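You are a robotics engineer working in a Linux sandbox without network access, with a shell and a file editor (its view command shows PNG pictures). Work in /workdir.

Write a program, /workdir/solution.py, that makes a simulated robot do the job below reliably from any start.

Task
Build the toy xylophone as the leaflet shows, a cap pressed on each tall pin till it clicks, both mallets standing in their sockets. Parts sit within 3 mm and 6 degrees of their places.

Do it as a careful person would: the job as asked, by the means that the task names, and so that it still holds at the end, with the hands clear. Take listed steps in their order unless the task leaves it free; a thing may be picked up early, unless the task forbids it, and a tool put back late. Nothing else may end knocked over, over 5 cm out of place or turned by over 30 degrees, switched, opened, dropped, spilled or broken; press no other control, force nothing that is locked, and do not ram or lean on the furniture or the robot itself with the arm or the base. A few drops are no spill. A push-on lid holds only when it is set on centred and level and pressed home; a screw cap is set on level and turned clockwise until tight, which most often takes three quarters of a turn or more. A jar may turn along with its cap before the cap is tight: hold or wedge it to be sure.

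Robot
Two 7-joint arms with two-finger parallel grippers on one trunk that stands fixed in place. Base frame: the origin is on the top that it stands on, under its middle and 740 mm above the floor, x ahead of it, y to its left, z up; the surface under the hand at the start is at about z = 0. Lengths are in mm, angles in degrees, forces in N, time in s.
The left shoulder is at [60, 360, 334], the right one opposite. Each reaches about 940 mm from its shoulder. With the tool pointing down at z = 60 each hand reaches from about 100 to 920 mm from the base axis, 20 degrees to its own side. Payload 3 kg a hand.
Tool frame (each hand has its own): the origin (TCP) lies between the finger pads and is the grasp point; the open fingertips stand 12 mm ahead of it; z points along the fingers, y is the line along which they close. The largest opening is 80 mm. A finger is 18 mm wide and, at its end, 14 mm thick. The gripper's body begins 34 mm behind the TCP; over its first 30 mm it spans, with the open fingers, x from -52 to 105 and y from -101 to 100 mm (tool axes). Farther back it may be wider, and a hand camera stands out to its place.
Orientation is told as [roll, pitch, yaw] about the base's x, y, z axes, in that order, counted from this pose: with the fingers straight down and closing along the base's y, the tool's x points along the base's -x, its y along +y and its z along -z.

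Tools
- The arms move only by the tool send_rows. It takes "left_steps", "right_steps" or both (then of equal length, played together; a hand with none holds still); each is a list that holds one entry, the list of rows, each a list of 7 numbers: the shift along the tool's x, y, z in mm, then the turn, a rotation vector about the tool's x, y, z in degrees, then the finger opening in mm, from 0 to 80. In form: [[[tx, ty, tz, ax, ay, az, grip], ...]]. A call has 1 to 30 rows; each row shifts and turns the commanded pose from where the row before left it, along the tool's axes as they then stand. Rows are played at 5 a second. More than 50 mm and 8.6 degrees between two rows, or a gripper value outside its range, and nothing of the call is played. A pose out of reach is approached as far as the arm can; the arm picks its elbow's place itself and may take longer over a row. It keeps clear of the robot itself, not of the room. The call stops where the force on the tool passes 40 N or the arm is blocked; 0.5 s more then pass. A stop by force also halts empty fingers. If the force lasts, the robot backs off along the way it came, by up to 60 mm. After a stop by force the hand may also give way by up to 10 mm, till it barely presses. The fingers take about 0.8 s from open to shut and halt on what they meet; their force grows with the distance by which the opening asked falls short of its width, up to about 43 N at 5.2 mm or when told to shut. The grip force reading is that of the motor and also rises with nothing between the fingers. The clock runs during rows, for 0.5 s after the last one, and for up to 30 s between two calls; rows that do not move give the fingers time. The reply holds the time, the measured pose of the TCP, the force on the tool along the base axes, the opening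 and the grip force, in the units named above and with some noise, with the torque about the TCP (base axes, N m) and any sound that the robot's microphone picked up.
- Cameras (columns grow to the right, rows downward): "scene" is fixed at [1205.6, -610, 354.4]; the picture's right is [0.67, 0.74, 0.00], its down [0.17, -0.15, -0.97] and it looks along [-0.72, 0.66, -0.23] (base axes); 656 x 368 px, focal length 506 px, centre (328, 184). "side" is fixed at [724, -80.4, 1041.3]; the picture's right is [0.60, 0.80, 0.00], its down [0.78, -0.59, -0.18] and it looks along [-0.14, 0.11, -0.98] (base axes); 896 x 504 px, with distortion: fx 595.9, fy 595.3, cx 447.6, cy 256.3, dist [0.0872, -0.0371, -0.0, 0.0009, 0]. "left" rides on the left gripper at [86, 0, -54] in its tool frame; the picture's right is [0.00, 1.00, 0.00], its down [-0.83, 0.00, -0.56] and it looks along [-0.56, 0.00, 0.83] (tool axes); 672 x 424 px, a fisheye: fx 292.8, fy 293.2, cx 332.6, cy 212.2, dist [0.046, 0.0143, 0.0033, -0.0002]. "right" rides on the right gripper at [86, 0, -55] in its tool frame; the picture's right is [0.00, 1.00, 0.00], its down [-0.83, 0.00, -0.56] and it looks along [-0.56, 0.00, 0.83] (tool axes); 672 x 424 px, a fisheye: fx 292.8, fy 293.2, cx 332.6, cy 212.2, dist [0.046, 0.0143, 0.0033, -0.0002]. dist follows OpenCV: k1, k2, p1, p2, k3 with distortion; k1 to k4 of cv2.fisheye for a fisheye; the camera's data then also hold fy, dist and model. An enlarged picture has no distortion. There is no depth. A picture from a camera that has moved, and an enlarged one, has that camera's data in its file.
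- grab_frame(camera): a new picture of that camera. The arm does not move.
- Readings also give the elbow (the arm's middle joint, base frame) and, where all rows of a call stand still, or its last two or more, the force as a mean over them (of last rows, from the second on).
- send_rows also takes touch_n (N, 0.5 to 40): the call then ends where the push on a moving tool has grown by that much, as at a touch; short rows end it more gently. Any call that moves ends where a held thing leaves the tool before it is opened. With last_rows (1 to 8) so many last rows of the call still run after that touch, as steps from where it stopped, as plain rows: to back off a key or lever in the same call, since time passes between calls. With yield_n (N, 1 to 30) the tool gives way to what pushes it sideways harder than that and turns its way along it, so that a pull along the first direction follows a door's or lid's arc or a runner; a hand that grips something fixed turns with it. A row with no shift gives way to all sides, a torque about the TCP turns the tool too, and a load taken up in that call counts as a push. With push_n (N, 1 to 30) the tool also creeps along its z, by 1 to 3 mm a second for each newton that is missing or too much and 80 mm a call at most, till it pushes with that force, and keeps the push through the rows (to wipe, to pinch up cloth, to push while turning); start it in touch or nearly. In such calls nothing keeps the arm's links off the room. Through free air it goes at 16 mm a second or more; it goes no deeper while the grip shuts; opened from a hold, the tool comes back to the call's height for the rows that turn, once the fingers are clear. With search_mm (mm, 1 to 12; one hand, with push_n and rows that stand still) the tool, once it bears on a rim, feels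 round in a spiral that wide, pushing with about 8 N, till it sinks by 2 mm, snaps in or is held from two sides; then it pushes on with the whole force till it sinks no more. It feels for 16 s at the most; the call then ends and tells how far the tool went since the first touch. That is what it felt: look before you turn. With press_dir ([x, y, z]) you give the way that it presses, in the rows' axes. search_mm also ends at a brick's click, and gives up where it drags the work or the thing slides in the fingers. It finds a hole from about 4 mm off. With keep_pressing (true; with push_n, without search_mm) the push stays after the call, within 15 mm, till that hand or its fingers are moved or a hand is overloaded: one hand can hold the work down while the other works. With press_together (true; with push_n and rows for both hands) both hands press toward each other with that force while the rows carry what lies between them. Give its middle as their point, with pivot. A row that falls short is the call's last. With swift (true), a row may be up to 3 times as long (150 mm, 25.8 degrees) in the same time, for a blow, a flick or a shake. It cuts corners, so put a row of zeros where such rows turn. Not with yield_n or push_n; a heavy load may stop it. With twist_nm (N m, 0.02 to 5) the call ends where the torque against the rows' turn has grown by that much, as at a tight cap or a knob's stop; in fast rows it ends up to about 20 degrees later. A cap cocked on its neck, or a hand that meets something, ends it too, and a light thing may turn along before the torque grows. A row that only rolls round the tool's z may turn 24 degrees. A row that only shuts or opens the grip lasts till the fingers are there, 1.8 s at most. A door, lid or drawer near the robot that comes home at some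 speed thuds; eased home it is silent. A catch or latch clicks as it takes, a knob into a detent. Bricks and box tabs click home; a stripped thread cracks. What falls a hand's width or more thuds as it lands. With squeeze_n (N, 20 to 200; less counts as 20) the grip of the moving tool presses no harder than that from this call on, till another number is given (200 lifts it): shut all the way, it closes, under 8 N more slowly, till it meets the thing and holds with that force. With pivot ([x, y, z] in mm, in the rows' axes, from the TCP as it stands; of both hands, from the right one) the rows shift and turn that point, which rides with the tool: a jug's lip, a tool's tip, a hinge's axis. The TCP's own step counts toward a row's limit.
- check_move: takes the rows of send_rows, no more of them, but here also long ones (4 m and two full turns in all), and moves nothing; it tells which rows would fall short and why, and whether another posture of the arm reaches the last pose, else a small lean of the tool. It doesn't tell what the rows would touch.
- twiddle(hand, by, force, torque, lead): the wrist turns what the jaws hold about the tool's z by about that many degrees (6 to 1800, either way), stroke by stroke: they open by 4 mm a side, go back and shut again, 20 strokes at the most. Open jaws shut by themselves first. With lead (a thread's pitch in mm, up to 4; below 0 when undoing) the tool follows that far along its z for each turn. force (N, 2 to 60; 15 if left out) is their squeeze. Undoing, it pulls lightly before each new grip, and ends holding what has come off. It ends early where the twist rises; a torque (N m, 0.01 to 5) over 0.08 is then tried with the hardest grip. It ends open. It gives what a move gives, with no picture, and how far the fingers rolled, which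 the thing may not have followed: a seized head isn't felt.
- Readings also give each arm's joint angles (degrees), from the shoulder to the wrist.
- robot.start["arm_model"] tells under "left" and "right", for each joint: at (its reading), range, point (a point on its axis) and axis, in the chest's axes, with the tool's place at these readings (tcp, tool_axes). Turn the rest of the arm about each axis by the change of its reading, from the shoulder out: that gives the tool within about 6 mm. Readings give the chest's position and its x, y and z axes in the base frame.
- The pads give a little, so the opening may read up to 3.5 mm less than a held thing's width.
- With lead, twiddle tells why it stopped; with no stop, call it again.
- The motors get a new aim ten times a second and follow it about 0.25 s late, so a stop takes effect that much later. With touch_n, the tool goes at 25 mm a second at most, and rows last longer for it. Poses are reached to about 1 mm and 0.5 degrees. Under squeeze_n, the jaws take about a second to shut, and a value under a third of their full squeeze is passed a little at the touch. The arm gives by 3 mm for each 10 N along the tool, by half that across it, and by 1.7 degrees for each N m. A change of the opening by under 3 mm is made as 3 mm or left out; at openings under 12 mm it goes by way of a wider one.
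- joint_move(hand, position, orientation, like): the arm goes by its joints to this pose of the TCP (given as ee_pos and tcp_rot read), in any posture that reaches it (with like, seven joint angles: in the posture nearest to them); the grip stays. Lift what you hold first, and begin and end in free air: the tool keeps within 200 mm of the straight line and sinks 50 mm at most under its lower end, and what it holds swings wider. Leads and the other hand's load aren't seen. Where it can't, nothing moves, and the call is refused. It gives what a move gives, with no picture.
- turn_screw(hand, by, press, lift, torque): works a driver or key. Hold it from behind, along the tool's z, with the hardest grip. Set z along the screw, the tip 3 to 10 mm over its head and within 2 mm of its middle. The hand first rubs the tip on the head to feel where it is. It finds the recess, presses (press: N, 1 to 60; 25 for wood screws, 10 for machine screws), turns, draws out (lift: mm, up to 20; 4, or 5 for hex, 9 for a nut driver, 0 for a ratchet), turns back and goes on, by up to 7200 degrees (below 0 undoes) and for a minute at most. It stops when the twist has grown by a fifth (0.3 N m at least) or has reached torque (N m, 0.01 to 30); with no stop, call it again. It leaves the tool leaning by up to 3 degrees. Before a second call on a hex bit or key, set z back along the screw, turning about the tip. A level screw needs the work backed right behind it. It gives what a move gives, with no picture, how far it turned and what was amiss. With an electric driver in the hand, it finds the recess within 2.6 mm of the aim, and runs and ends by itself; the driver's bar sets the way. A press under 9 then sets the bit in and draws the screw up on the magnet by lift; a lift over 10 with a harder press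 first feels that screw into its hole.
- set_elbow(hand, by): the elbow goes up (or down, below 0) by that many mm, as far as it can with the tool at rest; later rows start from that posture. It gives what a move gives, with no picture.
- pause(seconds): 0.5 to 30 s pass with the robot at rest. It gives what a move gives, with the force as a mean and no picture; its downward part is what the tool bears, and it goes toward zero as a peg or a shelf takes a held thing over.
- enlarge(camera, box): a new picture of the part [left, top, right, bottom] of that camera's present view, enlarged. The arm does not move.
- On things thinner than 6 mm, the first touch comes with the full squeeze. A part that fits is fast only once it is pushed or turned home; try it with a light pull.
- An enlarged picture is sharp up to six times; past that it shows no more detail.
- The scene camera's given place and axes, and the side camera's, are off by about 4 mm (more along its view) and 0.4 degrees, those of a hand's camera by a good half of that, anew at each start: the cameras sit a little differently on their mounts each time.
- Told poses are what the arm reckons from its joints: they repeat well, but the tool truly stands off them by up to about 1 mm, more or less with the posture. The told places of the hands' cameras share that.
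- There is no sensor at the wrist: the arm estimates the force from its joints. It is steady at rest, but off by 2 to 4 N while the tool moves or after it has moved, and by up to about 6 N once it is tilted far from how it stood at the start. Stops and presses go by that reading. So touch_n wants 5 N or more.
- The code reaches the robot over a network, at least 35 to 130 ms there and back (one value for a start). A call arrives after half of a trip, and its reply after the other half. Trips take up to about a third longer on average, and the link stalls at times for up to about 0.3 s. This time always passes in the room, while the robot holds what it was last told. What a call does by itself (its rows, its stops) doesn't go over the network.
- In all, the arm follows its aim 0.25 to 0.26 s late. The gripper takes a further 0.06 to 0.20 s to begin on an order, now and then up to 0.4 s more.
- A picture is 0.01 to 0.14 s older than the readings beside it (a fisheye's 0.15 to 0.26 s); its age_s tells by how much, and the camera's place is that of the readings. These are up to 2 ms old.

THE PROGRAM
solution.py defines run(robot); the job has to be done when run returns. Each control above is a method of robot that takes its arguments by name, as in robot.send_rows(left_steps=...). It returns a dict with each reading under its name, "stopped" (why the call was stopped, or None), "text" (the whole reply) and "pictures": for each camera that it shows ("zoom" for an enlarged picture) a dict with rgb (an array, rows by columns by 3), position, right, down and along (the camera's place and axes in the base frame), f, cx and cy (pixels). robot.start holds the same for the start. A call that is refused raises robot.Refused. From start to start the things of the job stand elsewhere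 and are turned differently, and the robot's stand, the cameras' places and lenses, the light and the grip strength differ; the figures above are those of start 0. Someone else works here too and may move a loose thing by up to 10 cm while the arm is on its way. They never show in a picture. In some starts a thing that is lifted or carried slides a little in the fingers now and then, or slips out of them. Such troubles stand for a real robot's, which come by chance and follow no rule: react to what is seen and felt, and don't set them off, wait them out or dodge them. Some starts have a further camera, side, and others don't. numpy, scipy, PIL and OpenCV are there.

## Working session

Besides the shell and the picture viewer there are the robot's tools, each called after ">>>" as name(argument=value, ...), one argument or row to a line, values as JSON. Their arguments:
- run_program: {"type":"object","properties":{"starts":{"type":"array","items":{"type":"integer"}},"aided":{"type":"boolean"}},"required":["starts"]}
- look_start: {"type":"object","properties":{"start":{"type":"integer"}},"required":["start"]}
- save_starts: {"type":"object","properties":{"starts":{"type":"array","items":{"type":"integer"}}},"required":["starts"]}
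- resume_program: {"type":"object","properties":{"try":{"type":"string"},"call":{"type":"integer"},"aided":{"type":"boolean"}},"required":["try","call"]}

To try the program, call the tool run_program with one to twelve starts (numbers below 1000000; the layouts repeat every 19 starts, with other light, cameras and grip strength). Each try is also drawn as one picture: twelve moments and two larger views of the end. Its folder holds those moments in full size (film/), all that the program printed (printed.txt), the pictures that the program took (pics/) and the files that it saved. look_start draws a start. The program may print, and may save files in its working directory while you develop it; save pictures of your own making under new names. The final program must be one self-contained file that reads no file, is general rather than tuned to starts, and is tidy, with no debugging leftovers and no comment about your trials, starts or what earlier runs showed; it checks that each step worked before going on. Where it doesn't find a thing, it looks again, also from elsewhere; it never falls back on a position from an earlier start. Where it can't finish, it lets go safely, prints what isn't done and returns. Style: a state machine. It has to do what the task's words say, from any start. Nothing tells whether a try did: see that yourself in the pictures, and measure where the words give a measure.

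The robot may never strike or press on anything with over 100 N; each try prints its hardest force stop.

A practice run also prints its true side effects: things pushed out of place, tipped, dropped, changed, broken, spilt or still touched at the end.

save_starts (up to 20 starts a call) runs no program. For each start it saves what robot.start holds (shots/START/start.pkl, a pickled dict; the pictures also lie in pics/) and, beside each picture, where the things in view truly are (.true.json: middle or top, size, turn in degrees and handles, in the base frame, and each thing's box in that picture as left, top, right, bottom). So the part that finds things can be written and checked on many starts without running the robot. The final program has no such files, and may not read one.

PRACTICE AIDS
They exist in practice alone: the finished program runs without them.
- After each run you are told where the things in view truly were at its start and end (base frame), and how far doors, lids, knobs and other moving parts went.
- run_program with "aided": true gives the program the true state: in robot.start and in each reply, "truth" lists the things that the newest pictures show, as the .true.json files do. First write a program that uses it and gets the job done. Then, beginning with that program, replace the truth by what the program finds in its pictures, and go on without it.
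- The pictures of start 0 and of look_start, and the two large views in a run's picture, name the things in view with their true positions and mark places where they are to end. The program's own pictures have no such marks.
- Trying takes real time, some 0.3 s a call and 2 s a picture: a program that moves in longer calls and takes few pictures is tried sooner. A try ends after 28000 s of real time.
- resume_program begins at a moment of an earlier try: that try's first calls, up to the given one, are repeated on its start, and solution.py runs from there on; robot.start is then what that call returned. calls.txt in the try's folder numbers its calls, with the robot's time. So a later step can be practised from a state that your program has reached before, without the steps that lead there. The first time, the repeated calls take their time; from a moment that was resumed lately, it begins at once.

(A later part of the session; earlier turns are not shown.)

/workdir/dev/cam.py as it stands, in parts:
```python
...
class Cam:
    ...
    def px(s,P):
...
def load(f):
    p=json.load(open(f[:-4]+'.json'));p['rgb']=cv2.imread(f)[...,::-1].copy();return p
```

>>> run_program(
  starts=[19,20,21,23,24,25,38,39],
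  aided=true,
)

```text
start 19: the program ran to its end; ended at 191 s after 211 calls; force stops 0; side effects: none; picture: runs/013_start19/film.png
truly, at the start (base frame, mm): xylophone frame middle [539.0, -184.0, 26.0], turned -153.0 degrees; red xylophone bar middle [450.0, 190.0, 5.0], turned -90.0 degrees; orange xylophone bar middle [450.0, 150.0, 5.0], turned -90.0 degrees; yellow xylophone bar middle [460.0, 110.0, 5.0], turned -90.0 degrees; green xylophone bar middle [460.0, 70.0, 5.0], turned -90.0 degrees; teal xylophone bar middle [618.0, 283.0, 5.0], turned -88.0 degrees; blue xylophone bar middle [605.0, 230.0, 5.0], turned -90.0 degrees; purple xylophone bar middle [605.0, 190.0, 5.0], turned -90.0 degrees; pink xylophone bar middle [585.0, 150.0, 5.0], turned -90.0 degrees; xylophone mallet middle [451.0, 230.0, 10.0], turned -90.0 degrees; xylophone mallet middle [437.0, 289.0, 10.0], turned -96.0 degrees; pin cap middle [650.0, 65.0, 8.0], turned -160.0 degrees; pin cap middle [665.0, -2.0, 8.0], turned -17.0 degrees; pin cap middle [575.0, -5.0, 8.0], turned -44.0 degrees; pin cap middle [561.0, 76.0, 8.0], turned -152.0 degrees; pin cap middle [600.0, 51.0, 8.0], turned 104.0 degrees
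truly, at the end (base frame, mm): xylophone frame middle [539.0, -184.0, 26.0], turned -153.0 degrees; red xylophone bar middle [450.0, 190.0, 5.0], turned -90.0 degrees; orange xylophone bar middle [450.0, 146.0, 5.0], turned -91.0 degrees; yellow xylophone bar middle [460.0, 116.0, 5.0], turned -90.0 degrees; green xylophone bar middle [460.0, 70.0, 5.0], turned -90.0 degrees; teal xylophone bar middle [618.0, 284.0, 5.0], turned -88.0 degrees; blue xylophone bar middle [605.0, 231.0, 5.0], turned -90.0 degrees; purple xylophone bar middle [605.0, 188.0, 5.0], turned -90.0 degrees; pink xylophone bar middle [584.0, 150.0, 5.0], turned -90.0 degrees; xylophone mallet middle [450.0, 230.0, 10.0], turned -90.0 degrees; xylophone mallet middle [437.0, 289.0, 10.0], turned -96.0 degrees; pin cap middle [650.0, 66.0, 8.0], turned -159.0 degrees; pin cap middle [665.0, -2.0, 8.0], turned -20.0 degrees; pin cap middle [575.0, -5.0, 8.0], turned -44.0 degrees; pin cap middle [561.0, 76.0, 8.0], turned -155.0 degrees; pin cap middle [600.0, 51.0, 8.0], turned 104.0 degrees
MOVED after orange xylophone bar [450. 150.   5.] [450. 146.   5.] -91.0 0 hand [450. 190. 110.] t 23.5
TARGET MOVED orange xylophone bar [450. 150.   5.] [450.0, 146.0, 5.0] -91.0
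MOVED after yellow xylophone bar [460. 110.   5.] [460. 116.   5.] -90.0 0 hand [460.  70. 110.] t 50.8
EVENT pin cap 0 t 134.1 w 15.1 15.1 27.3 off [-0. -0. -3.] ([574.0, -5.0, 81.0], -44.0, 0) [] None
EVENT pin cap 1 t 151.4 w 14.4 14.4 26.8 off [-0.  1. -3.] ([530.0, -74.0, 81.0], -155.0, 0) [] None
EVENT xylophone mallet 1 t 168.3 w 10.8 10.8 27.3 off [-1.  0. -3.] ([419.0, 80.0, 85.0], -90.0, 87) [] None
EVENT xylophone mallet 2 t 169.5 w 10.8 10.8 26.4 off [-1. -0. -3.] ([450.0, 180.0, 106.0], -90.0, 87) [] None
end

start 20: the program ran to its end; ended at 214 s after 214 calls; force stops 0; side effects: none; picture: runs/013_start20/film.png
truly, at the start (base frame, mm): xylophone frame middle [528.0, -210.0, 26.0], turned 98.0 degrees; red xylophone bar middle [450.0, 140.0, 5.0], turned -90.0 degrees; orange xylophone bar middle [450.0, 100.0, 5.0], turned -90.0 degrees; yellow xylophone bar middle [460.0, 60.0, 5.0], turned -90.0 degrees; green xylophone bar middle [460.0, 20.0, 5.0], turned -90.0 degrees; teal xylophone bar middle [648.0, 242.0, 5.0], turned -100.0 degrees; blue xylophone bar middle [605.0, 180.0, 5.0], turned -90.0 degrees; purple xylophone bar middle [605.0, 140.0, 5.0], turned -90.0 degrees; pink xylophone bar middle [585.0, 100.0, 5.0], turned -90.0 degrees; xylophone mallet middle [451.0, 180.0, 10.0], turned -90.0 degrees; xylophone mallet middle [447.0, 245.0, 10.0], turned -89.0 degrees; pin cap middle [668.0, -49.0, 8.0], turned 139.0 degrees; pin cap middle [676.0, 4.0, 8.0], turned 116.0 degrees; pin cap middle [586.0, 27.0, 8.0], turned -52.0 degrees; pin cap middle [565.0, -18.0, 8.0], turned 61.0 degrees; pin cap middle [640.0, 22.0, 8.0], turned -71.0 degrees
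truly, at the end (base frame, mm): xylophone frame middle [528.0, -210.0, 26.0], turned 98.0 degrees; red xylophone bar middle [450.0, 140.0, 5.0], turned -90.0 degrees; orange xylophone bar middle [450.0, 95.0, 5.0], turned -91.0 degrees; yellow xylophone bar middle [460.0, 62.0, 5.0], turned -90.0 degrees; green xylophone bar middle [460.0, 19.0, 5.0], turned -90.0 degrees; teal xylophone bar middle [665.0, 291.0, 5.0], turned -104.0 degrees; blue xylophone bar middle [605.0, 183.0, 5.0], turned -90.0 degrees; purple xylophone bar middle [606.0, 141.0, 5.0], turned -91.0 degrees; pink xylophone bar middle [585.0, 99.0, 5.0], turned -92.0 degrees; xylophone mallet middle [451.0, 180.0, 10.0], turned -90.0 degrees; xylophone mallet middle [447.0, 245.0, 10.0], turned -89.0 degrees; pin cap middle [668.0, -48.0, 8.0], turned 140.0 degrees; pin cap middle [676.0, 5.0, 8.0], turned 113.0 degrees; pin cap middle [586.0, 28.0, 8.0], turned -52.0 degrees; pin cap middle [565.0, -17.0, 8.0], turned 63.0 degrees; pin cap middle [640.0, 22.0, 8.0], turned -71.0 degrees
MOVED after orange xylophone bar [450. 100.   5.] [450.  95.   5.] -91.0 0 hand [450. 140. 110.] t 25.8
TARGET MOVED orange xylophone bar [450. 100.   5.] [450.0, 95.0, 5.0] -91.0
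EVENT teal xylophone bar 0 t 65.2 w 0.0 0.0 26.4 off [ 16.  51. -75.] ([665.0, 291.0, 5.0], -104.0, 0) [] None
EVENT pin cap 0 t 150.7 w 14.9 14.9 34.9 off [ 0.  0. -3.] ([585.0, 28.0, 81.0], -52.0, 0) [] None
EVENT xylophone mallet 0 t 186.4 w 10.8 10.8 35.0 off [ 1. -0. -3.] ([451.0, 180.0, 86.0], -90.0, 87) [] None
EVENT xylophone mallet 1 t 188.0 w 10.8 10.8 34.5 off [ 1.  1. -4.] ([421.0, 30.0, 85.0], -90.0, 87) [] None
EVENT xylophone mallet 2 t 189.4 w 10.8 10.8 34.9 off [ 1.  0. -4.] ([451.0, 130.0, 106.0], -90.0, 87) [] None
EVENT xylophone mallet 3 t 190.6 w 10.8 10.8 35.1 off [ 1. -0. -4.] ([451.0, 180.0, 56.0], -90.0, 87) [] None
EVENT xylophone mallet 0 t 204.0 w 10.8 10.8 35.1 off [ 2.  0. -4.] ([447.0, 245.0, 86.0], -89.0, 87) [] None
EVENT xylophone mallet 1 t 205.8 w 10.8 10.8 34.7 off [ 2. -0. -3.] ([417.0, 94.0, 85.0], -89.0, 87) [] None
EVENT xylophone mallet 2 t 207.2 w 10.8 10.8 35.1 off [ 1. -0. -4.] ([446.0, 195.0, 106.0], -89.0, 87) [] None
EVENT xylophone mallet 3 t 208.4 w 10.8 10.8 35.2 off [ 1.  0. -3.] ([446.0, 246.0, 56.0], -89.0, 87) [] None
end

start 21: the program ran to its end; ended at 229 s after 233 calls; force stops 0; side effects: none; picture: runs/013_start21/film.png
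truly, at the start (base frame, mm): xylophone frame middle [533.0, -206.0, 26.0], turned 87.0 degrees; red xylophone bar middle [450.0, 140.0, 5.0], turned -90.0 degrees; orange xylophone bar middle [450.0, 100.0, 5.0], turned -90.0 degrees; yellow xylophone bar middle [460.0, 60.0, 5.0], turned -90.0 degrees; green xylophone bar middle [466.0, 17.0, 5.0], turned -85.0 degrees; teal xylophone bar middle [655.0, 237.0, 5.0], turned -90.0 degrees; blue xylophone bar middle [598.0, 194.0, 5.0], turned -87.0 degrees; purple xylophone bar middle [597.0, 145.0, 5.0], turned -88.0 degrees; pink xylophone bar middle [585.0, 100.0, 5.0], turned -90.0 degrees; xylophone mallet middle [451.0, 180.0, 10.0], turned -90.0 degrees; xylophone mallet middle [444.0, 242.0, 10.0], turned -94.0 degrees; pin cap middle [677.0, 11.0, 8.0], turned 15.0 degrees; pin cap middle [677.0, -49.0, 8.0], turned 105.0 degrees; pin cap middle [589.0, -13.0, 8.0], turned -25.0 degrees; pin cap middle [604.0, 33.0, 8.0], turned 2.0 degrees; pin cap middle [672.0, 61.0, 8.0], turned -100.0 degrees
truly, at the end (base frame, mm): xylophone frame middle [533.0, -206.0, 26.0], turned 87.0 degrees; red xylophone bar middle [450.0, 143.0, 5.0], turned -90.0 degrees; orange xylophone bar middle [450.0, 100.0, 5.0], turned -90.0 degrees; yellow xylophone bar middle [460.0, 52.0, 5.0], turned -86.0 degrees; green xylophone bar middle [466.0, 17.0, 5.0], turned -85.0 degrees; teal xylophone bar middle [655.0, 238.0, 5.0], turned -90.0 degrees; blue xylophone bar middle [598.0, 194.0, 5.0], turned -88.0 degrees; purple xylophone bar middle [597.0, 146.0, 5.0], turned -88.0 degrees; pink xylophone bar middle [586.0, 101.0, 5.0], turned -90.0 degrees; xylophone mallet middle [451.0, 181.0, 10.0], turned -90.0 degrees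; xylophone mallet middle [444.0, 242.0, 10.0], turned -94.0 degrees; pin cap middle [679.0, 13.0, 8.0], turned 21.0 degrees; pin cap middle [677.0, -48.0, 8.0], turned 107.0 degrees; pin cap middle [588.0, -12.0, 8.0], turned -23.0 degrees; pin cap middle [604.0, 34.0, 8.0], turned 2.0 degrees; pin cap middle [672.0, 61.0, 8.0], turned -100.0 degrees
MOVED after yellow xylophone bar [460.  60.   5.] [460.  52.   5.] -86.0 0 hand [450. 100. 110.] t 41.1
TARGET MOVED yellow xylophone bar [460.  60.   5.] [460.0, 52.0, 5.0] -86.0
EVENT pin cap 3 t 136.2 w 14.4 14.4 31.0 off [-1. -0. -3.] ([676.0, 11.0, 51.0], 20.0, 1) [] None
EVENT pin cap 0 t 149.7 w 14.4 14.4 30.7 off [-0.  0. -4.] ([677.0, -47.0, 81.0], 106.0, 0) [] None
EVENT pin cap 1 t 152.6 w 14.4 14.4 30.9 off [-0.  0. -3.] ([646.0, -195.0, 82.0], 106.0, 0) [] None
EVENT pin cap 2 t 153.9 w 14.4 14.4 30.8 off [-0.  0. -4.] ([677.0, -97.0, 102.0], 106.0, 0) [] None
EVENT pin cap 3 t 155.0 w 14.4 14.4 30.9 off [-1.  1. -4.] ([677.0, -47.0, 51.0], 106.0, 0) [] None
EVENT pin cap 0 t 168.1 w 14.1 14.1 31.2 off [-2.  0. -4.] ([588.0, -11.0, 81.0], -23.0, 0) [] None
EVENT pin cap 1 t 169.6 w 14.1 14.1 31.1 off [-1.  0. -4.] ([559.0, -162.0, 82.0], -23.0, 0) [] None
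EVENT pin cap 2 t 170.9 w 14.1 14.1 31.0 off [-2. -1. -4.] ([588.0, -62.0, 102.0], -23.0, 0) [] None
EVENT pin cap 3 t 172.0 w 14.1 14.1 31.0 off [-1. -0. -4.] ([588.0, -12.0, 52.0], -23.0, 0) [] None
EVENT pin cap 0 t 184.7 w 15.0 15.0 31.0 off [-1.  0. -5.] ([603.0, 34.0, 82.0], 2.0, 0) [] None
EVENT pin cap 1 t 186.2 w 15.0 15.0 31.2 off [-1. -0. -4.] ([574.0, -117.0, 82.0], 2.0, 0) [] None
EVENT pin cap 2 t 187.5 w 15.0 15.0 30.8 off [-1.  1. -5.] ([603.0, -15.0, 101.0], 2.0, 0) [] None
EVENT pin cap 3 t 188.6 w 15.0 15.0 31.0 off [-1.  0. -4.] ([604.0, 34.0, 52.0], 2.0, 0) [] None
EVENT xylophone mallet 0 t 201.9 w 10.6 10.6 30.8 off [-1.  0. -4.] ([451.0, 181.0, 87.0], -90.0, 87) [] None
EVENT xylophone mallet 1 t 203.4 w 10.6 10.6 31.3 off [-0. -0. -4.] ([421.0, 30.0, 86.0], -90.0, 87) [] None
EVENT xylophone mallet 2 t 204.7 w 10.6 10.6 30.9 off [ 0. -0. -4.] ([451.0, 131.0, 107.0], -90.0, 87) [] None
EVENT xylophone mallet 3 t 205.8 w 10.6 10.6 31.2 off [-1.  0. -4.] ([451.0, 181.0, 56.0], -90.0, 87) [] None
EVENT xylophone mallet 0 t 218.8 w 10.6 10.6 31.0 off [-0.  0. -4.] ([444.0, 243.0, 87.0], -94.0, 87) [] None
EVENT xylophone mallet 1 t 220.3 w 10.6 10.6 30.7 off [-1.  0. -5.] ([414.0, 92.0, 86.0], -94.0, 87) [] None
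EVENT xylophone mallet 2 t 221.9 w 10.6 10.6 30.7 off [-1. -0. -5.] ([444.0, 193.0, 106.0], -94.0, 87) [] None
EVENT xylophone mallet 3 t 223.0 w 10.6 10.6 31.3 off [-0.  0. -5.] ([444.0, 242.0, 56.0], -94.0, 87) [] None
end

start 23: the program ran to its end; ended at 194 s after 211 calls; force stops 0; side effects: none; picture: runs/013_start23/film.png
truly, at the start (base frame, mm): xylophone frame middle [514.0, -225.0, 26.0], turned -58.0 degrees; red xylophone bar middle [450.0, 140.0, 5.0], turned -90.0 degrees; orange xylophone bar middle [450.0, 100.0, 5.0], turned -90.0 degrees; yellow xylophone bar middle [460.0, 60.0, 5.0], turned -90.0 degrees; green xylophone bar middle [460.0, 20.0, 5.0], turned -90.0 degrees; teal xylophone bar middle [633.0, 233.0, 5.0], turned -103.0 degrees; blue xylophone bar middle [605.0, 180.0, 5.0], turned -90.0 degrees; purple xylophone bar middle [605.0, 140.0, 5.0], turned -90.0 degrees; pink xylophone bar middle [585.0, 100.0, 5.0], turned -90.0 degrees; xylophone mallet middle [451.0, 180.0, 10.0], turned -90.0 degrees; xylophone mallet middle [438.0, 242.0, 10.0], turned -74.0 degrees; pin cap middle [556.0, -16.0, 8.0], turned 120.0 degrees; pin cap middle [676.0, -13.0, 8.0], turned 82.0 degrees; pin cap middle [607.0, -10.0, 8.0], turned 6.0 degrees; pin cap middle [589.0, 40.0, 8.0], turned -87.0 degrees; pin cap middle [662.0, 101.0, 8.0], turned -93.0 degrees
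truly, at the end (base frame, mm): xylophone frame middle [514.0, -225.0, 26.0], turned -58.0 degrees; red xylophone bar middle [450.0, 140.0, 5.0], turned -90.0 degrees; orange xylophone bar middle [450.0, 93.0, 5.0], turned -88.0 degrees; yellow xylophone bar middle [460.0, 64.0, 5.0], turned -90.0 degrees; green xylophone bar middle [460.0, 21.0, 5.0], turned -90.0 degrees; teal xylophone bar middle [634.0, 233.0, 5.0], turned -103.0 degrees; blue xylophone bar middle [604.0, 180.0, 5.0], turned -90.0 degrees; purple xylophone bar middle [606.0, 139.0, 5.0], turned -90.0 degrees; pink xylophone bar middle [585.0, 100.0, 5.0], turned -90.0 degrees; xylophone mallet middle [451.0, 180.0, 10.0], turned -90.0 degrees; xylophone mallet middle [439.0, 243.0, 10.0], turned -74.0 degrees; pin cap middle [556.0, -16.0, 8.0], turned 119.0 degrees; pin cap middle [675.0, -12.0, 8.0], turned 81.0 degrees; pin cap middle [607.0, -10.0, 8.0], turned 6.0 degrees; pin cap middle [588.0, 40.0, 8.0], turned -87.0 degrees; pin cap middle [662.0, 101.0, 8.0], turned -93.0 degrees
MOVED after orange xylophone bar [450. 100.   5.] [450.  93.   5.] -88.0 0 hand [450. 140. 110.] t 22.7
TARGET MOVED orange xylophone bar [450. 100.   5.] [450.0, 93.0, 5.0] -88.0
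MOVED after yellow xylophone bar [460.  60.   5.] [460.  64.   5.] -90.0 0 hand [460.  20. 110.] t 50.0
EVENT xylophone mallet 0 t 165.2 w 10.6 10.6 38.6 off [ 0.  0. -3.] ([451.0, 181.0, 86.0], -90.0, 87) [] None
EVENT xylophone mallet 1 t 167.3 w 10.6 10.6 39.5 off [-1. -0. -4.] ([421.0, 31.0, 85.0], -90.0, 87) [] None
EVENT xylophone mallet 3 t 170.3 w 10.6 10.6 38.9 off [-0. -0. -3.] ([451.0, 180.0, 56.0], -90.0, 87) [] None
EVENT xylophone mallet 0 t 182.4 w 10.6 10.6 39.2 off [-1.  0. -5.] ([437.0, 242.0, 84.0], -73.0, 99) [] None
EVENT xylophone mallet 1 t 184.6 w 10.6 10.4 39.3 off [-1.  0. -4.] ([408.0, 93.0, 84.0], -73.0, 99) [] None
EVENT xylophone mallet 2 t 186.6 w 10.6 10.4 39.0 off [-1.  0. -5.] ([438.0, 192.0, 104.0], -73.0, 99) [] None
EVENT xylophone mallet 3 t 187.6 w 10.6 10.4 38.4 off [-1. -0. -5.] ([437.0, 241.0, 54.0], -73.0, 99) [] None
end

start 24: the program ran to its end; ended at 233 s after 233 calls; force stops 0; side effects: none; picture: runs/013_start24/film.png
truly, at the start (base frame, mm): xylophone frame middle [540.0, -90.0, 26.0], turned 90.0 degrees; red xylophone bar middle [450.0, 240.0, 5.0], turned -90.0 degrees; orange xylophone bar middle [450.0, 200.0, 5.0], turned -90.0 degrees; yellow xylophone bar middle [460.0, 160.0, 5.0], turned -90.0 degrees; green xylophone bar middle [469.0, 119.0, 5.0], turned -91.0 degrees; teal xylophone bar middle [615.0, 329.0, 5.0], turned -82.0 degrees; blue xylophone bar middle [605.0, 280.0, 5.0], turned -90.0 degrees; purple xylophone bar middle [605.0, 240.0, 5.0], turned -90.0 degrees; pink xylophone bar middle [585.0, 200.0, 5.0], turned -90.0 degrees; xylophone mallet middle [451.0, 280.0, 10.0], turned -90.0 degrees; xylophone mallet middle [461.0, 341.0, 10.0], turned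 -85.0 degrees; pin cap middle [665.0, 168.0, 8.0], turned -89.0 degrees; pin cap middle [617.0, 120.0, 8.0], turned 166.0 degrees; pin cap middle [572.0, 118.0, 8.0], turned -65.0 degrees; pin cap middle [664.0, 54.0, 8.0], turned -26.0 degrees; pin cap middle [670.0, 203.0, 8.0], turned -84.0 degrees
truly, at the end (base frame, mm): xylophone frame middle [540.0, -90.0, 26.0], turned 90.0 degrees; red xylophone bar middle [450.0, 239.0, 5.0], turned -90.0 degrees; orange xylophone bar middle [450.0, 193.0, 5.0], turned -91.0 degrees; yellow xylophone bar middle [460.0, 162.0, 5.0], turned -90.0 degrees; green xylophone bar middle [469.0, 120.0, 5.0], turned -91.0 degrees; teal xylophone bar middle [615.0, 329.0, 5.0], turned -82.0 degrees; blue xylophone bar middle [606.0, 280.0, 5.0], turned -90.0 degrees; purple xylophone bar middle [605.0, 241.0, 5.0], turned -91.0 degrees; pink xylophone bar middle [585.0, 200.0, 5.0], turned -90.0 degrees; xylophone mallet middle [451.0, 281.0, 10.0], turned -90.0 degrees; xylophone mallet middle [461.0, 341.0, 10.0], turned -85.0 degrees; pin cap middle [664.0, 167.0, 8.0], turned -68.0 degrees; pin cap middle [617.0, 120.0, 8.0], turned 166.0 degrees; pin cap middle [572.0, 117.0, 8.0], turned -67.0 degrees; pin cap middle [664.0, 53.0, 8.0], turned -25.0 degrees; pin cap middle [670.0, 203.0, 8.0], turned -84.0 degrees
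MOVED after orange xylophone bar [450. 200.   5.] [450. 193.   5.] -91.0 0 hand [450. 240. 110.] t 25.8
TARGET MOVED orange xylophone bar [450. 200.   5.] [450.0, 193.0, 5.0] -91.0
EVENT pin cap 3 t 138.4 w 15.1 15.1 27.0 off [ 0.  0. -3.] ([665.0, 168.0, 52.0], -88.0, 0) [] None
EVENT pin cap 0 t 151.5 w 14.5 14.5 27.3 off [-1. -0. -4.] ([616.0, 120.0, 81.0], 166.0, 0) [] None
EVENT pin cap 1 t 153.0 w 14.5 14.5 27.3 off [-1. -0. -3.] ([586.0, -30.0, 81.0], 166.0, 0) [] None
EVENT pin cap 2 t 154.4 w 14.5 14.5 26.4 off [-0. -0. -3.] ([616.0, 70.0, 102.0], 166.0, 0) [] None
EVENT pin cap 3 t 155.5 w 14.5 14.5 26.5 off [-1.  0. -3.] ([616.0, 120.0, 52.0], 166.0, 0) [] None
EVENT pin cap 0 t 168.5 w 14.2 14.2 27.4 off [-1. -0. -3.] ([571.0, 118.0, 81.0], -65.0, 0) [] None
EVENT pin cap 1 t 170.0 w 14.2 14.2 26.2 off [-0.  0. -3.] ([542.0, -32.0, 82.0], -65.0, 0) [] None
EVENT pin cap 2 t 171.4 w 14.2 14.2 26.7 off [-0.  0. -3.] ([572.0, 68.0, 102.0], -65.0, 0) [] None
EVENT pin cap 3 t 172.6 w 14.2 14.2 26.7 off [-1.  1. -3.] ([571.0, 118.0, 52.0], -65.0, 0) [] None
EVENT pin cap 0 t 185.6 w 14.2 14.2 27.2 off [ 1.  0. -4.] ([664.0, 54.0, 82.0], -25.0, 0) [] None
EVENT pin cap 1 t 187.1 w 14.2 14.2 27.4 off [ 0. -1. -3.] ([634.0, -97.0, 82.0], -25.0, 0) [] None
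EVENT pin cap 2 t 188.5 w 14.2 14.2 27.2 off [ 0.  1. -4.] ([664.0, 4.0, 102.0], -25.0, 0) [] None
EVENT pin cap 3 t 189.7 w 14.2 14.2 27.3 off [ 0.  0. -4.] ([664.0, 54.0, 52.0], -25.0, 0) [] None
EVENT xylophone mallet 0 t 204.0 w 10.7 10.6 26.7 off [-0.  0. -4.] ([451.0, 280.0, 86.0], -90.0, 87) [] None
EVENT xylophone mallet 1 t 205.6 w 10.7 10.6 27.5 off [-1. -0. -5.] ([420.0, 130.0, 86.0], -90.0, 87) [] None
EVENT xylophone mallet 2 t 206.9 w 10.7 10.6 27.3 off [-1.  0. -4.] ([450.0, 231.0, 106.0], -90.0, 87) [] None
EVENT xylophone mallet 3 t 208.1 w 10.7 10.6 27.2 off [-1.  0. -5.] ([450.0, 280.0, 56.0], -90.0, 87) [] None
EVENT xylophone mallet 0 t 221.3 w 10.7 10.7 27.2 off [ 0. -0. -4.] ([461.0, 341.0, 87.0], -85.0, 87) [] None
EVENT xylophone mallet 1 t 223.6 w 10.7 10.7 27.1 off [-1.  0. -4.] ([431.0, 191.0, 87.0], -85.0, 87) [] None
EVENT xylophone mallet 2 t 225.7 w 10.7 10.7 26.7 off [-1. -0. -4.] ([461.0, 290.0, 107.0], -85.0, 87) [] None
EVENT xylophone mallet 3 t 227.0 w 10.7 10.7 27.4 off [-0. -0. -4.] ([461.0, 340.0, 56.0], -85.0, 87) [] None
end

start 25: the program ran to its end; ended at 206 s after 211 calls; force stops 0; side effects: none; picture: runs/013_start25/film.png
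truly, at the start (base frame, mm): xylophone frame middle [553.0, -129.0, 26.0], turned -59.0 degrees; red xylophone bar middle [450.0, 240.0, 5.0], turned -90.0 degrees; orange xylophone bar middle [450.0, 200.0, 5.0], turned -90.0 degrees; yellow xylophone bar middle [460.0, 160.0, 5.0], turned -90.0 degrees; green xylophone bar middle [460.0, 120.0, 5.0], turned -90.0 degrees; teal xylophone bar middle [603.0, 322.0, 5.0], turned -93.0 degrees; blue xylophone bar middle [602.0, 278.0, 5.0], turned -90.0 degrees; purple xylophone bar middle [605.0, 240.0, 5.0], turned -90.0 degrees; pink xylophone bar middle [585.0, 200.0, 5.0], turned -90.0 degrees; xylophone mallet middle [451.0, 280.0, 10.0], turned -90.0 degrees; xylophone mallet middle [437.0, 342.0, 10.0], turned -81.0 degrees; pin cap middle [637.0, 117.0, 8.0], turned -76.0 degrees; pin cap middle [673.0, 119.0, 8.0], turned -36.0 degrees; pin cap middle [560.0, 78.0, 8.0], turned -158.0 degrees; pin cap middle [625.0, 154.0, 8.0], turned 100.0 degrees; pin cap middle [653.0, 74.0, 8.0], turned 146.0 degrees
truly, at the end (base frame, mm): xylophone frame middle [553.0, -129.0, 26.0], turned -59.0 degrees; red xylophone bar middle [450.0, 240.0, 5.0], turned -90.0 degrees; orange xylophone bar middle [450.0, 197.0, 5.0], turned -91.0 degrees; yellow xylophone bar middle [461.0, 169.0, 5.0], turned -89.0 degrees; green xylophone bar middle [460.0, 120.0, 5.0], turned -90.0 degrees; teal xylophone bar middle [603.0, 322.0, 5.0], turned -93.0 degrees; blue xylophone bar middle [602.0, 278.0, 5.0], turned -90.0 degrees; purple xylophone bar middle [605.0, 243.0, 5.0], turned -92.0 degrees; pink xylophone bar middle [586.0, 200.0, 5.0], turned -90.0 degrees; xylophone mallet middle [451.0, 280.0, 10.0], turned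 -90.0 degrees; xylophone mallet middle [437.0, 342.0, 10.0], turned -81.0 degrees; pin cap middle [636.0, 117.0, 8.0], turned -75.0 degrees; pin cap middle [673.0, 119.0, 8.0], turned -35.0 degrees; pin cap middle [561.0, 78.0, 8.0], turned -158.0 degrees; pin cap middle [625.0, 154.0, 8.0], turned 100.0 degrees; pin cap middle [653.0, 74.0, 8.0], turned 146.0 degrees
MOVED after yellow xylophone bar [461. 160.   5.] [461. 169.   5.] -89.0 0 hand [460. 120. 110.] t 54.6
EVENT pin cap 0 t 161.5 w 14.7 14.7 33.0 off [ 1. -0. -3.] ([625.0, 154.0, 81.0], 100.0, 0) [] None
EVENT pin cap 2 t 164.3 w 14.7 14.7 32.7 off [ 2.  0. -3.] ([626.0, 104.0, 102.0], 100.0, 0) [] None
EVENT pin cap 3 t 165.4 w 14.7 14.7 33.0 off [ 1. -0. -3.] ([625.0, 154.0, 51.0], 100.0, 0) [] None
end

start 38: the program ran to its end; ended at 197 s after 211 calls; force stops 0; side effects: none; picture: runs/013_start38/film.png
truly, at the start (base frame, mm): xylophone frame middle [539.0, -184.0, 26.0], turned -153.0 degrees; red xylophone bar middle [450.0, 190.0, 5.0], turned -90.0 degrees; orange xylophone bar middle [450.0, 150.0, 5.0], turned -90.0 degrees; yellow xylophone bar middle [460.0, 110.0, 5.0], turned -90.0 degrees; green xylophone bar middle [460.0, 70.0, 5.0], turned -90.0 degrees; teal xylophone bar middle [618.0, 283.0, 5.0], turned -88.0 degrees; blue xylophone bar middle [605.0, 230.0, 5.0], turned -90.0 degrees; purple xylophone bar middle [605.0, 190.0, 5.0], turned -90.0 degrees; pink xylophone bar middle [585.0, 150.0, 5.0], turned -90.0 degrees; xylophone mallet middle [451.0, 230.0, 10.0], turned -90.0 degrees; xylophone mallet middle [437.0, 289.0, 10.0], turned -96.0 degrees; pin cap middle [650.0, 65.0, 8.0], turned -160.0 degrees; pin cap middle [665.0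, -2.0, 8.0], turned -17.0 degrees; pin cap middle [575.0, -5.0, 8.0], turned -44.0 degrees; pin cap middle [561.0, 76.0, 8.0], turned -152.0 degrees; pin cap middle [600.0, 51.0, 8.0], turned 104.0 degrees
truly, at the end (base frame, mm): xylophone frame middle [539.0, -184.0, 26.0], turned -153.0 degrees; red xylophone bar middle [450.0, 190.0, 5.0], turned -90.0 degrees; orange xylophone bar middle [449.0, 144.0, 5.0], turned -90.0 degrees; yellow xylophone bar middle [460.0, 110.0, 5.0], turned -90.0 degrees; green xylophone bar middle [460.0, 70.0, 5.0], turned -90.0 degrees; teal xylophone bar middle [619.0, 282.0, 5.0], turned -88.0 degrees; blue xylophone bar middle [605.0, 230.0, 5.0], turned -90.0 degrees; purple xylophone bar middle [605.0, 187.0, 5.0], turned -90.0 degrees; pink xylophone bar middle [585.0, 150.0, 5.0], turned -90.0 degrees; xylophone mallet middle [451.0, 231.0, 10.0], turned -90.0 degrees; xylophone mallet middle [437.0, 289.0, 10.0], turned -96.0 degrees; pin cap middle [650.0, 65.0, 8.0], turned -158.0 degrees; pin cap middle [665.0, -1.0, 8.0], turned -20.0 degrees; pin cap middle [575.0, -4.0, 8.0], turned -44.0 degrees; pin cap middle [561.0, 77.0, 8.0], turned -156.0 degrees; pin cap middle [600.0, 51.0, 8.0], turned 104.0 degrees
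MOVED after orange xylophone bar [450. 150.   5.] [450. 144.   5.] -90.0 0 hand [450. 190. 110.] t 23.3
TARGET MOVED orange xylophone bar [450. 150.   5.] [450.0, 144.0, 5.0] -90.0
end

start 39: the program ran to its end; ended at 196 s after 211 calls; force stops 0; side effects: none; picture: runs/013_start39/film.png
truly, at the start (base frame, mm): xylophone frame middle [528.0, -210.0, 26.0], turned 98.0 degrees; red xylophone bar middle [450.0, 140.0, 5.0], turned -90.0 degrees; orange xylophone bar middle [450.0, 100.0, 5.0], turned -90.0 degrees; yellow xylophone bar middle [460.0, 60.0, 5.0], turned -90.0 degrees; green xylophone bar middle [460.0, 20.0, 5.0], turned -90.0 degrees; teal xylophone bar middle [648.0, 242.0, 5.0], turned -100.0 degrees; blue xylophone bar middle [605.0, 180.0, 5.0], turned -90.0 degrees; purple xylophone bar middle [605.0, 140.0, 5.0], turned -90.0 degrees; pink xylophone bar middle [585.0, 100.0, 5.0], turned -90.0 degrees; xylophone mallet middle [451.0, 180.0, 10.0], turned -90.0 degrees; xylophone mallet middle [447.0, 245.0, 10.0], turned -89.0 degrees; pin cap middle [668.0, -49.0, 8.0], turned 139.0 degrees; pin cap middle [676.0, 4.0, 8.0], turned 116.0 degrees; pin cap middle [586.0, 27.0, 8.0], turned -52.0 degrees; pin cap middle [565.0, -18.0, 8.0], turned 61.0 degrees; pin cap middle [640.0, 22.0, 8.0], turned -71.0 degrees
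truly, at the end (base frame, mm): xylophone frame middle [528.0, -210.0, 26.0], turned 98.0 degrees; red xylophone bar middle [450.0, 140.0, 5.0], turned -90.0 degrees; orange xylophone bar middle [450.0, 96.0, 5.0], turned -91.0 degrees; yellow xylophone bar middle [460.0, 63.0, 5.0], turned -89.0 degrees; green xylophone bar middle [460.0, 19.0, 5.0], turned -90.0 degrees; teal xylophone bar middle [649.0, 242.0, 5.0], turned -100.0 degrees; blue xylophone bar middle [605.0, 180.0, 5.0], turned -90.0 degrees; purple xylophone bar middle [605.0, 138.0, 5.0], turned -90.0 degrees; pink xylophone bar middle [585.0, 100.0, 5.0], turned -90.0 degrees; xylophone mallet middle [451.0, 179.0, 10.0], turned -90.0 degrees; xylophone mallet middle [446.0, 242.0, 10.0], turned -88.0 degrees; pin cap middle [668.0, -48.0, 8.0], turned 139.0 degrees; pin cap middle [676.0, 4.0, 8.0], turned 115.0 degrees; pin cap middle [586.0, 27.0, 8.0], turned -52.0 degrees; pin cap middle [565.0, -18.0, 8.0], turned 61.0 degrees; pin cap middle [640.0, 22.0, 8.0], turned -71.0 degrees
MOVED after orange xylophone bar [450. 100.   5.] [450.  95.   5.] -91.0 0 hand [450. 140. 110.] t 24.8
TARGET MOVED orange xylophone bar [450. 100.   5.] [450.0, 95.0, 5.0] -91.0
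end
```

```bash
cd /workdir; cat > dev/data.py <<'E'
import json,glob,pickle,numpy as np
def layout(s):
    th={}
    for f in glob.glob(f'/workdir/shots/{s%19}/pics/*.true.json'):
        for t in json.load(open(f))['things']: th[(t['name'],tuple(t['centre']))]=t
    return list(th.values())
SURVEYED=[0,1,3,4,5,7,8,12,13,14,15,16]
def survey(s): return pickle.load(open(f'/workdir/runs/009_start{s}/log.pkl','rb'))
E
cat > dev/col.py <<'E'
import sys;sys.path.insert(0,'dev')
from cam import *;from data import *
import collections
D=collections.defaultdict(list)
for s in SURVEYED:
    for h,r,p in survey(s):
        c=Cam(p)
        def samp(P):
            u=c.px(P);ok=(u[:,0]>60)&(u[:,0]<610)&(u[:,1]>3)&(u[:,1]<270)
            if ok.sum()<len(P)*.7: return None
            u=np.round(u[ok]).astype(int);return np.median(p['rgb'][u[:,1],u[:,0]].astype(float),0)
        L=layout(s);fr=[t for t in L if 'frame' in t['name']][0]
        g=np.mgrid[-150:150:10,-150:150:10].reshape(2,-1).T
        ctr=np.mean([t['centre'] for t in L],0)
        tab=samp(np.c_[g+ctr[:2],np.zeros(len(g))])
        if tab is None: tab=samp(np.c_[g*.5+fr['centre'][:2],np.zeros(len(g))])
        if tab is None: continue
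        D['tableabs'].append(tab)
        for t in L:
            a=np.radians(t['yaw']+90);u=np.array([np.cos(a),np.sin(a),0]);P=np.array(t['centre']);n=t['name'].split()
            if n[-1]=='bar': v=samp(P+[0,0,5]+np.linspace(-20,20,9)[:,None]*u);n=n[0]
            elif n[-1]=='cap': v=samp(P[None]+[0,0,5]);n='cap'
            elif n[-1]=='mallet':
                v=samp(P[None]-60*u+[0,0,4]+np.linspace(-5,5,5)[:,None]*u);n='ball'
                w=samp(P+np.linspace(-20,50,9)[:,None]*u)
                if w is not None: D['stick'].append(w/tab)
            else:
                ex=np.array([u[1],-u[0],0]);xs=np.linspace(-140,140,30)
                v=samp(np.r_[P+[0,0,4]+xs[:,None]*ex+(35.25-.048*xs)[:,None]*u,P+[0,0,4]+xs[:,None]*ex-(35.25-.048*xs)[:,None]*u]);n='rail'
                w=samp(P+[0,0,-15]+xs[:,None]*ex-70*u)
                if w is not None: D['plate'].append(w/tab)
            if v is not None: D[n].append((v+1)/tab)
np.set_printoptions(precision=2,suppress=True,linewidth=200)
T=np.array(D.pop('tableabs'));print('table',np.percentile(T,[0,50,100],axis=0).round(),np.percentile(np.log(T[:,[0,2]]/T[:,1:2]),[0,50,100],axis=0).ravel())
T0=np.median(T,0)
for k,v in D.items():
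    v=np.array(v);lc=np.log(v[:,[0,2]]/v[:,1:2]);
    print(k.ljust(7),len(v),'rgb',(np.median(v,0)*T0).round(),'a',np.percentile(lc[:,0],[5,50,95]),'b',np.percentile(lc[:,1],[5,50,95]),'lum',np.percentile((v*T0).sum(1)/T0.sum(),[5,50,95]))
E
python3 dev/col.py
```

```text
table [[100.  70.  44.]
 [145. 113.  77.]
 [197. 162. 120.]] [ 0.18 -0.56  0.28 -0.38  0.36 -0.23]
red     20 rgb [166.  56.  51.] a [0.54 0.84 1.15] b [0.22 0.28 0.42] lum [0.41 0.81 0.95]
orange  20 rgb [187. 108.  46.] a [0.25 0.35 0.43] b [-0.85 -0.46 -0.2 ] lum [0.57 1.04 1.14]
yellow  23 rgb [195. 161.  55.] a [-0.09 -0.04 -0.01] b [-1.26 -0.71 -0.46] lum [0.74 1.24 1.5 ]
green   32 rgb [ 84. 133.  70.] a [-0.91 -0.71 -0.52] b [-0.45 -0.3  -0.13] lum [0.76 0.87 1.03]
teal    23 rgb [ 46. 121. 106.] a [-1.31 -1.26 -1.06] b [0.22 0.27 0.31] lum [0.64 0.83 0.92]
blue    24 rgb [ 55.  88. 133.] a [-0.87 -0.7  -0.52] b [0.72 0.83 0.9 ] lum [0.61 0.84 0.95]
purple  24 rgb [117.  76. 132.] a [0.09 0.2  0.27] b [0.76 0.95 1.08] lum [0.75 0.97 1.1 ]
pink    24 rgb [193. 109. 127.] a [0.19 0.32 0.42] b [0.4  0.52 0.58] lum [0.97 1.28 1.46]
stick   40 rgb [149. 117.  73.] a [-0.06 -0.01  0.03] b [-0.12 -0.06  0.03] lum [0.66 1.01 1.25]
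ball    40 rgb [144.  45.  37.] a [0.78 0.97 1.1 ] b [0.22 0.29 0.36] lum [0.43 0.68 0.81]
cap     141 rgb [200. 189. 168.] a [-0.25 -0.18 -0.12] b [0.16 0.25 0.36] lum [1.15 1.67 2.01]
plate   27 rgb [178. 140.  93.] a [-0.04 -0.01  0.05] b [-0.13 -0.05  0.05] lum [1.02 1.22 1.34]
rail    26 rgb [61. 58. 50.] a [-0.24 -0.18 -0.12] b [0.2  0.32 0.42] lum [0.41 0.52 0.61]
```

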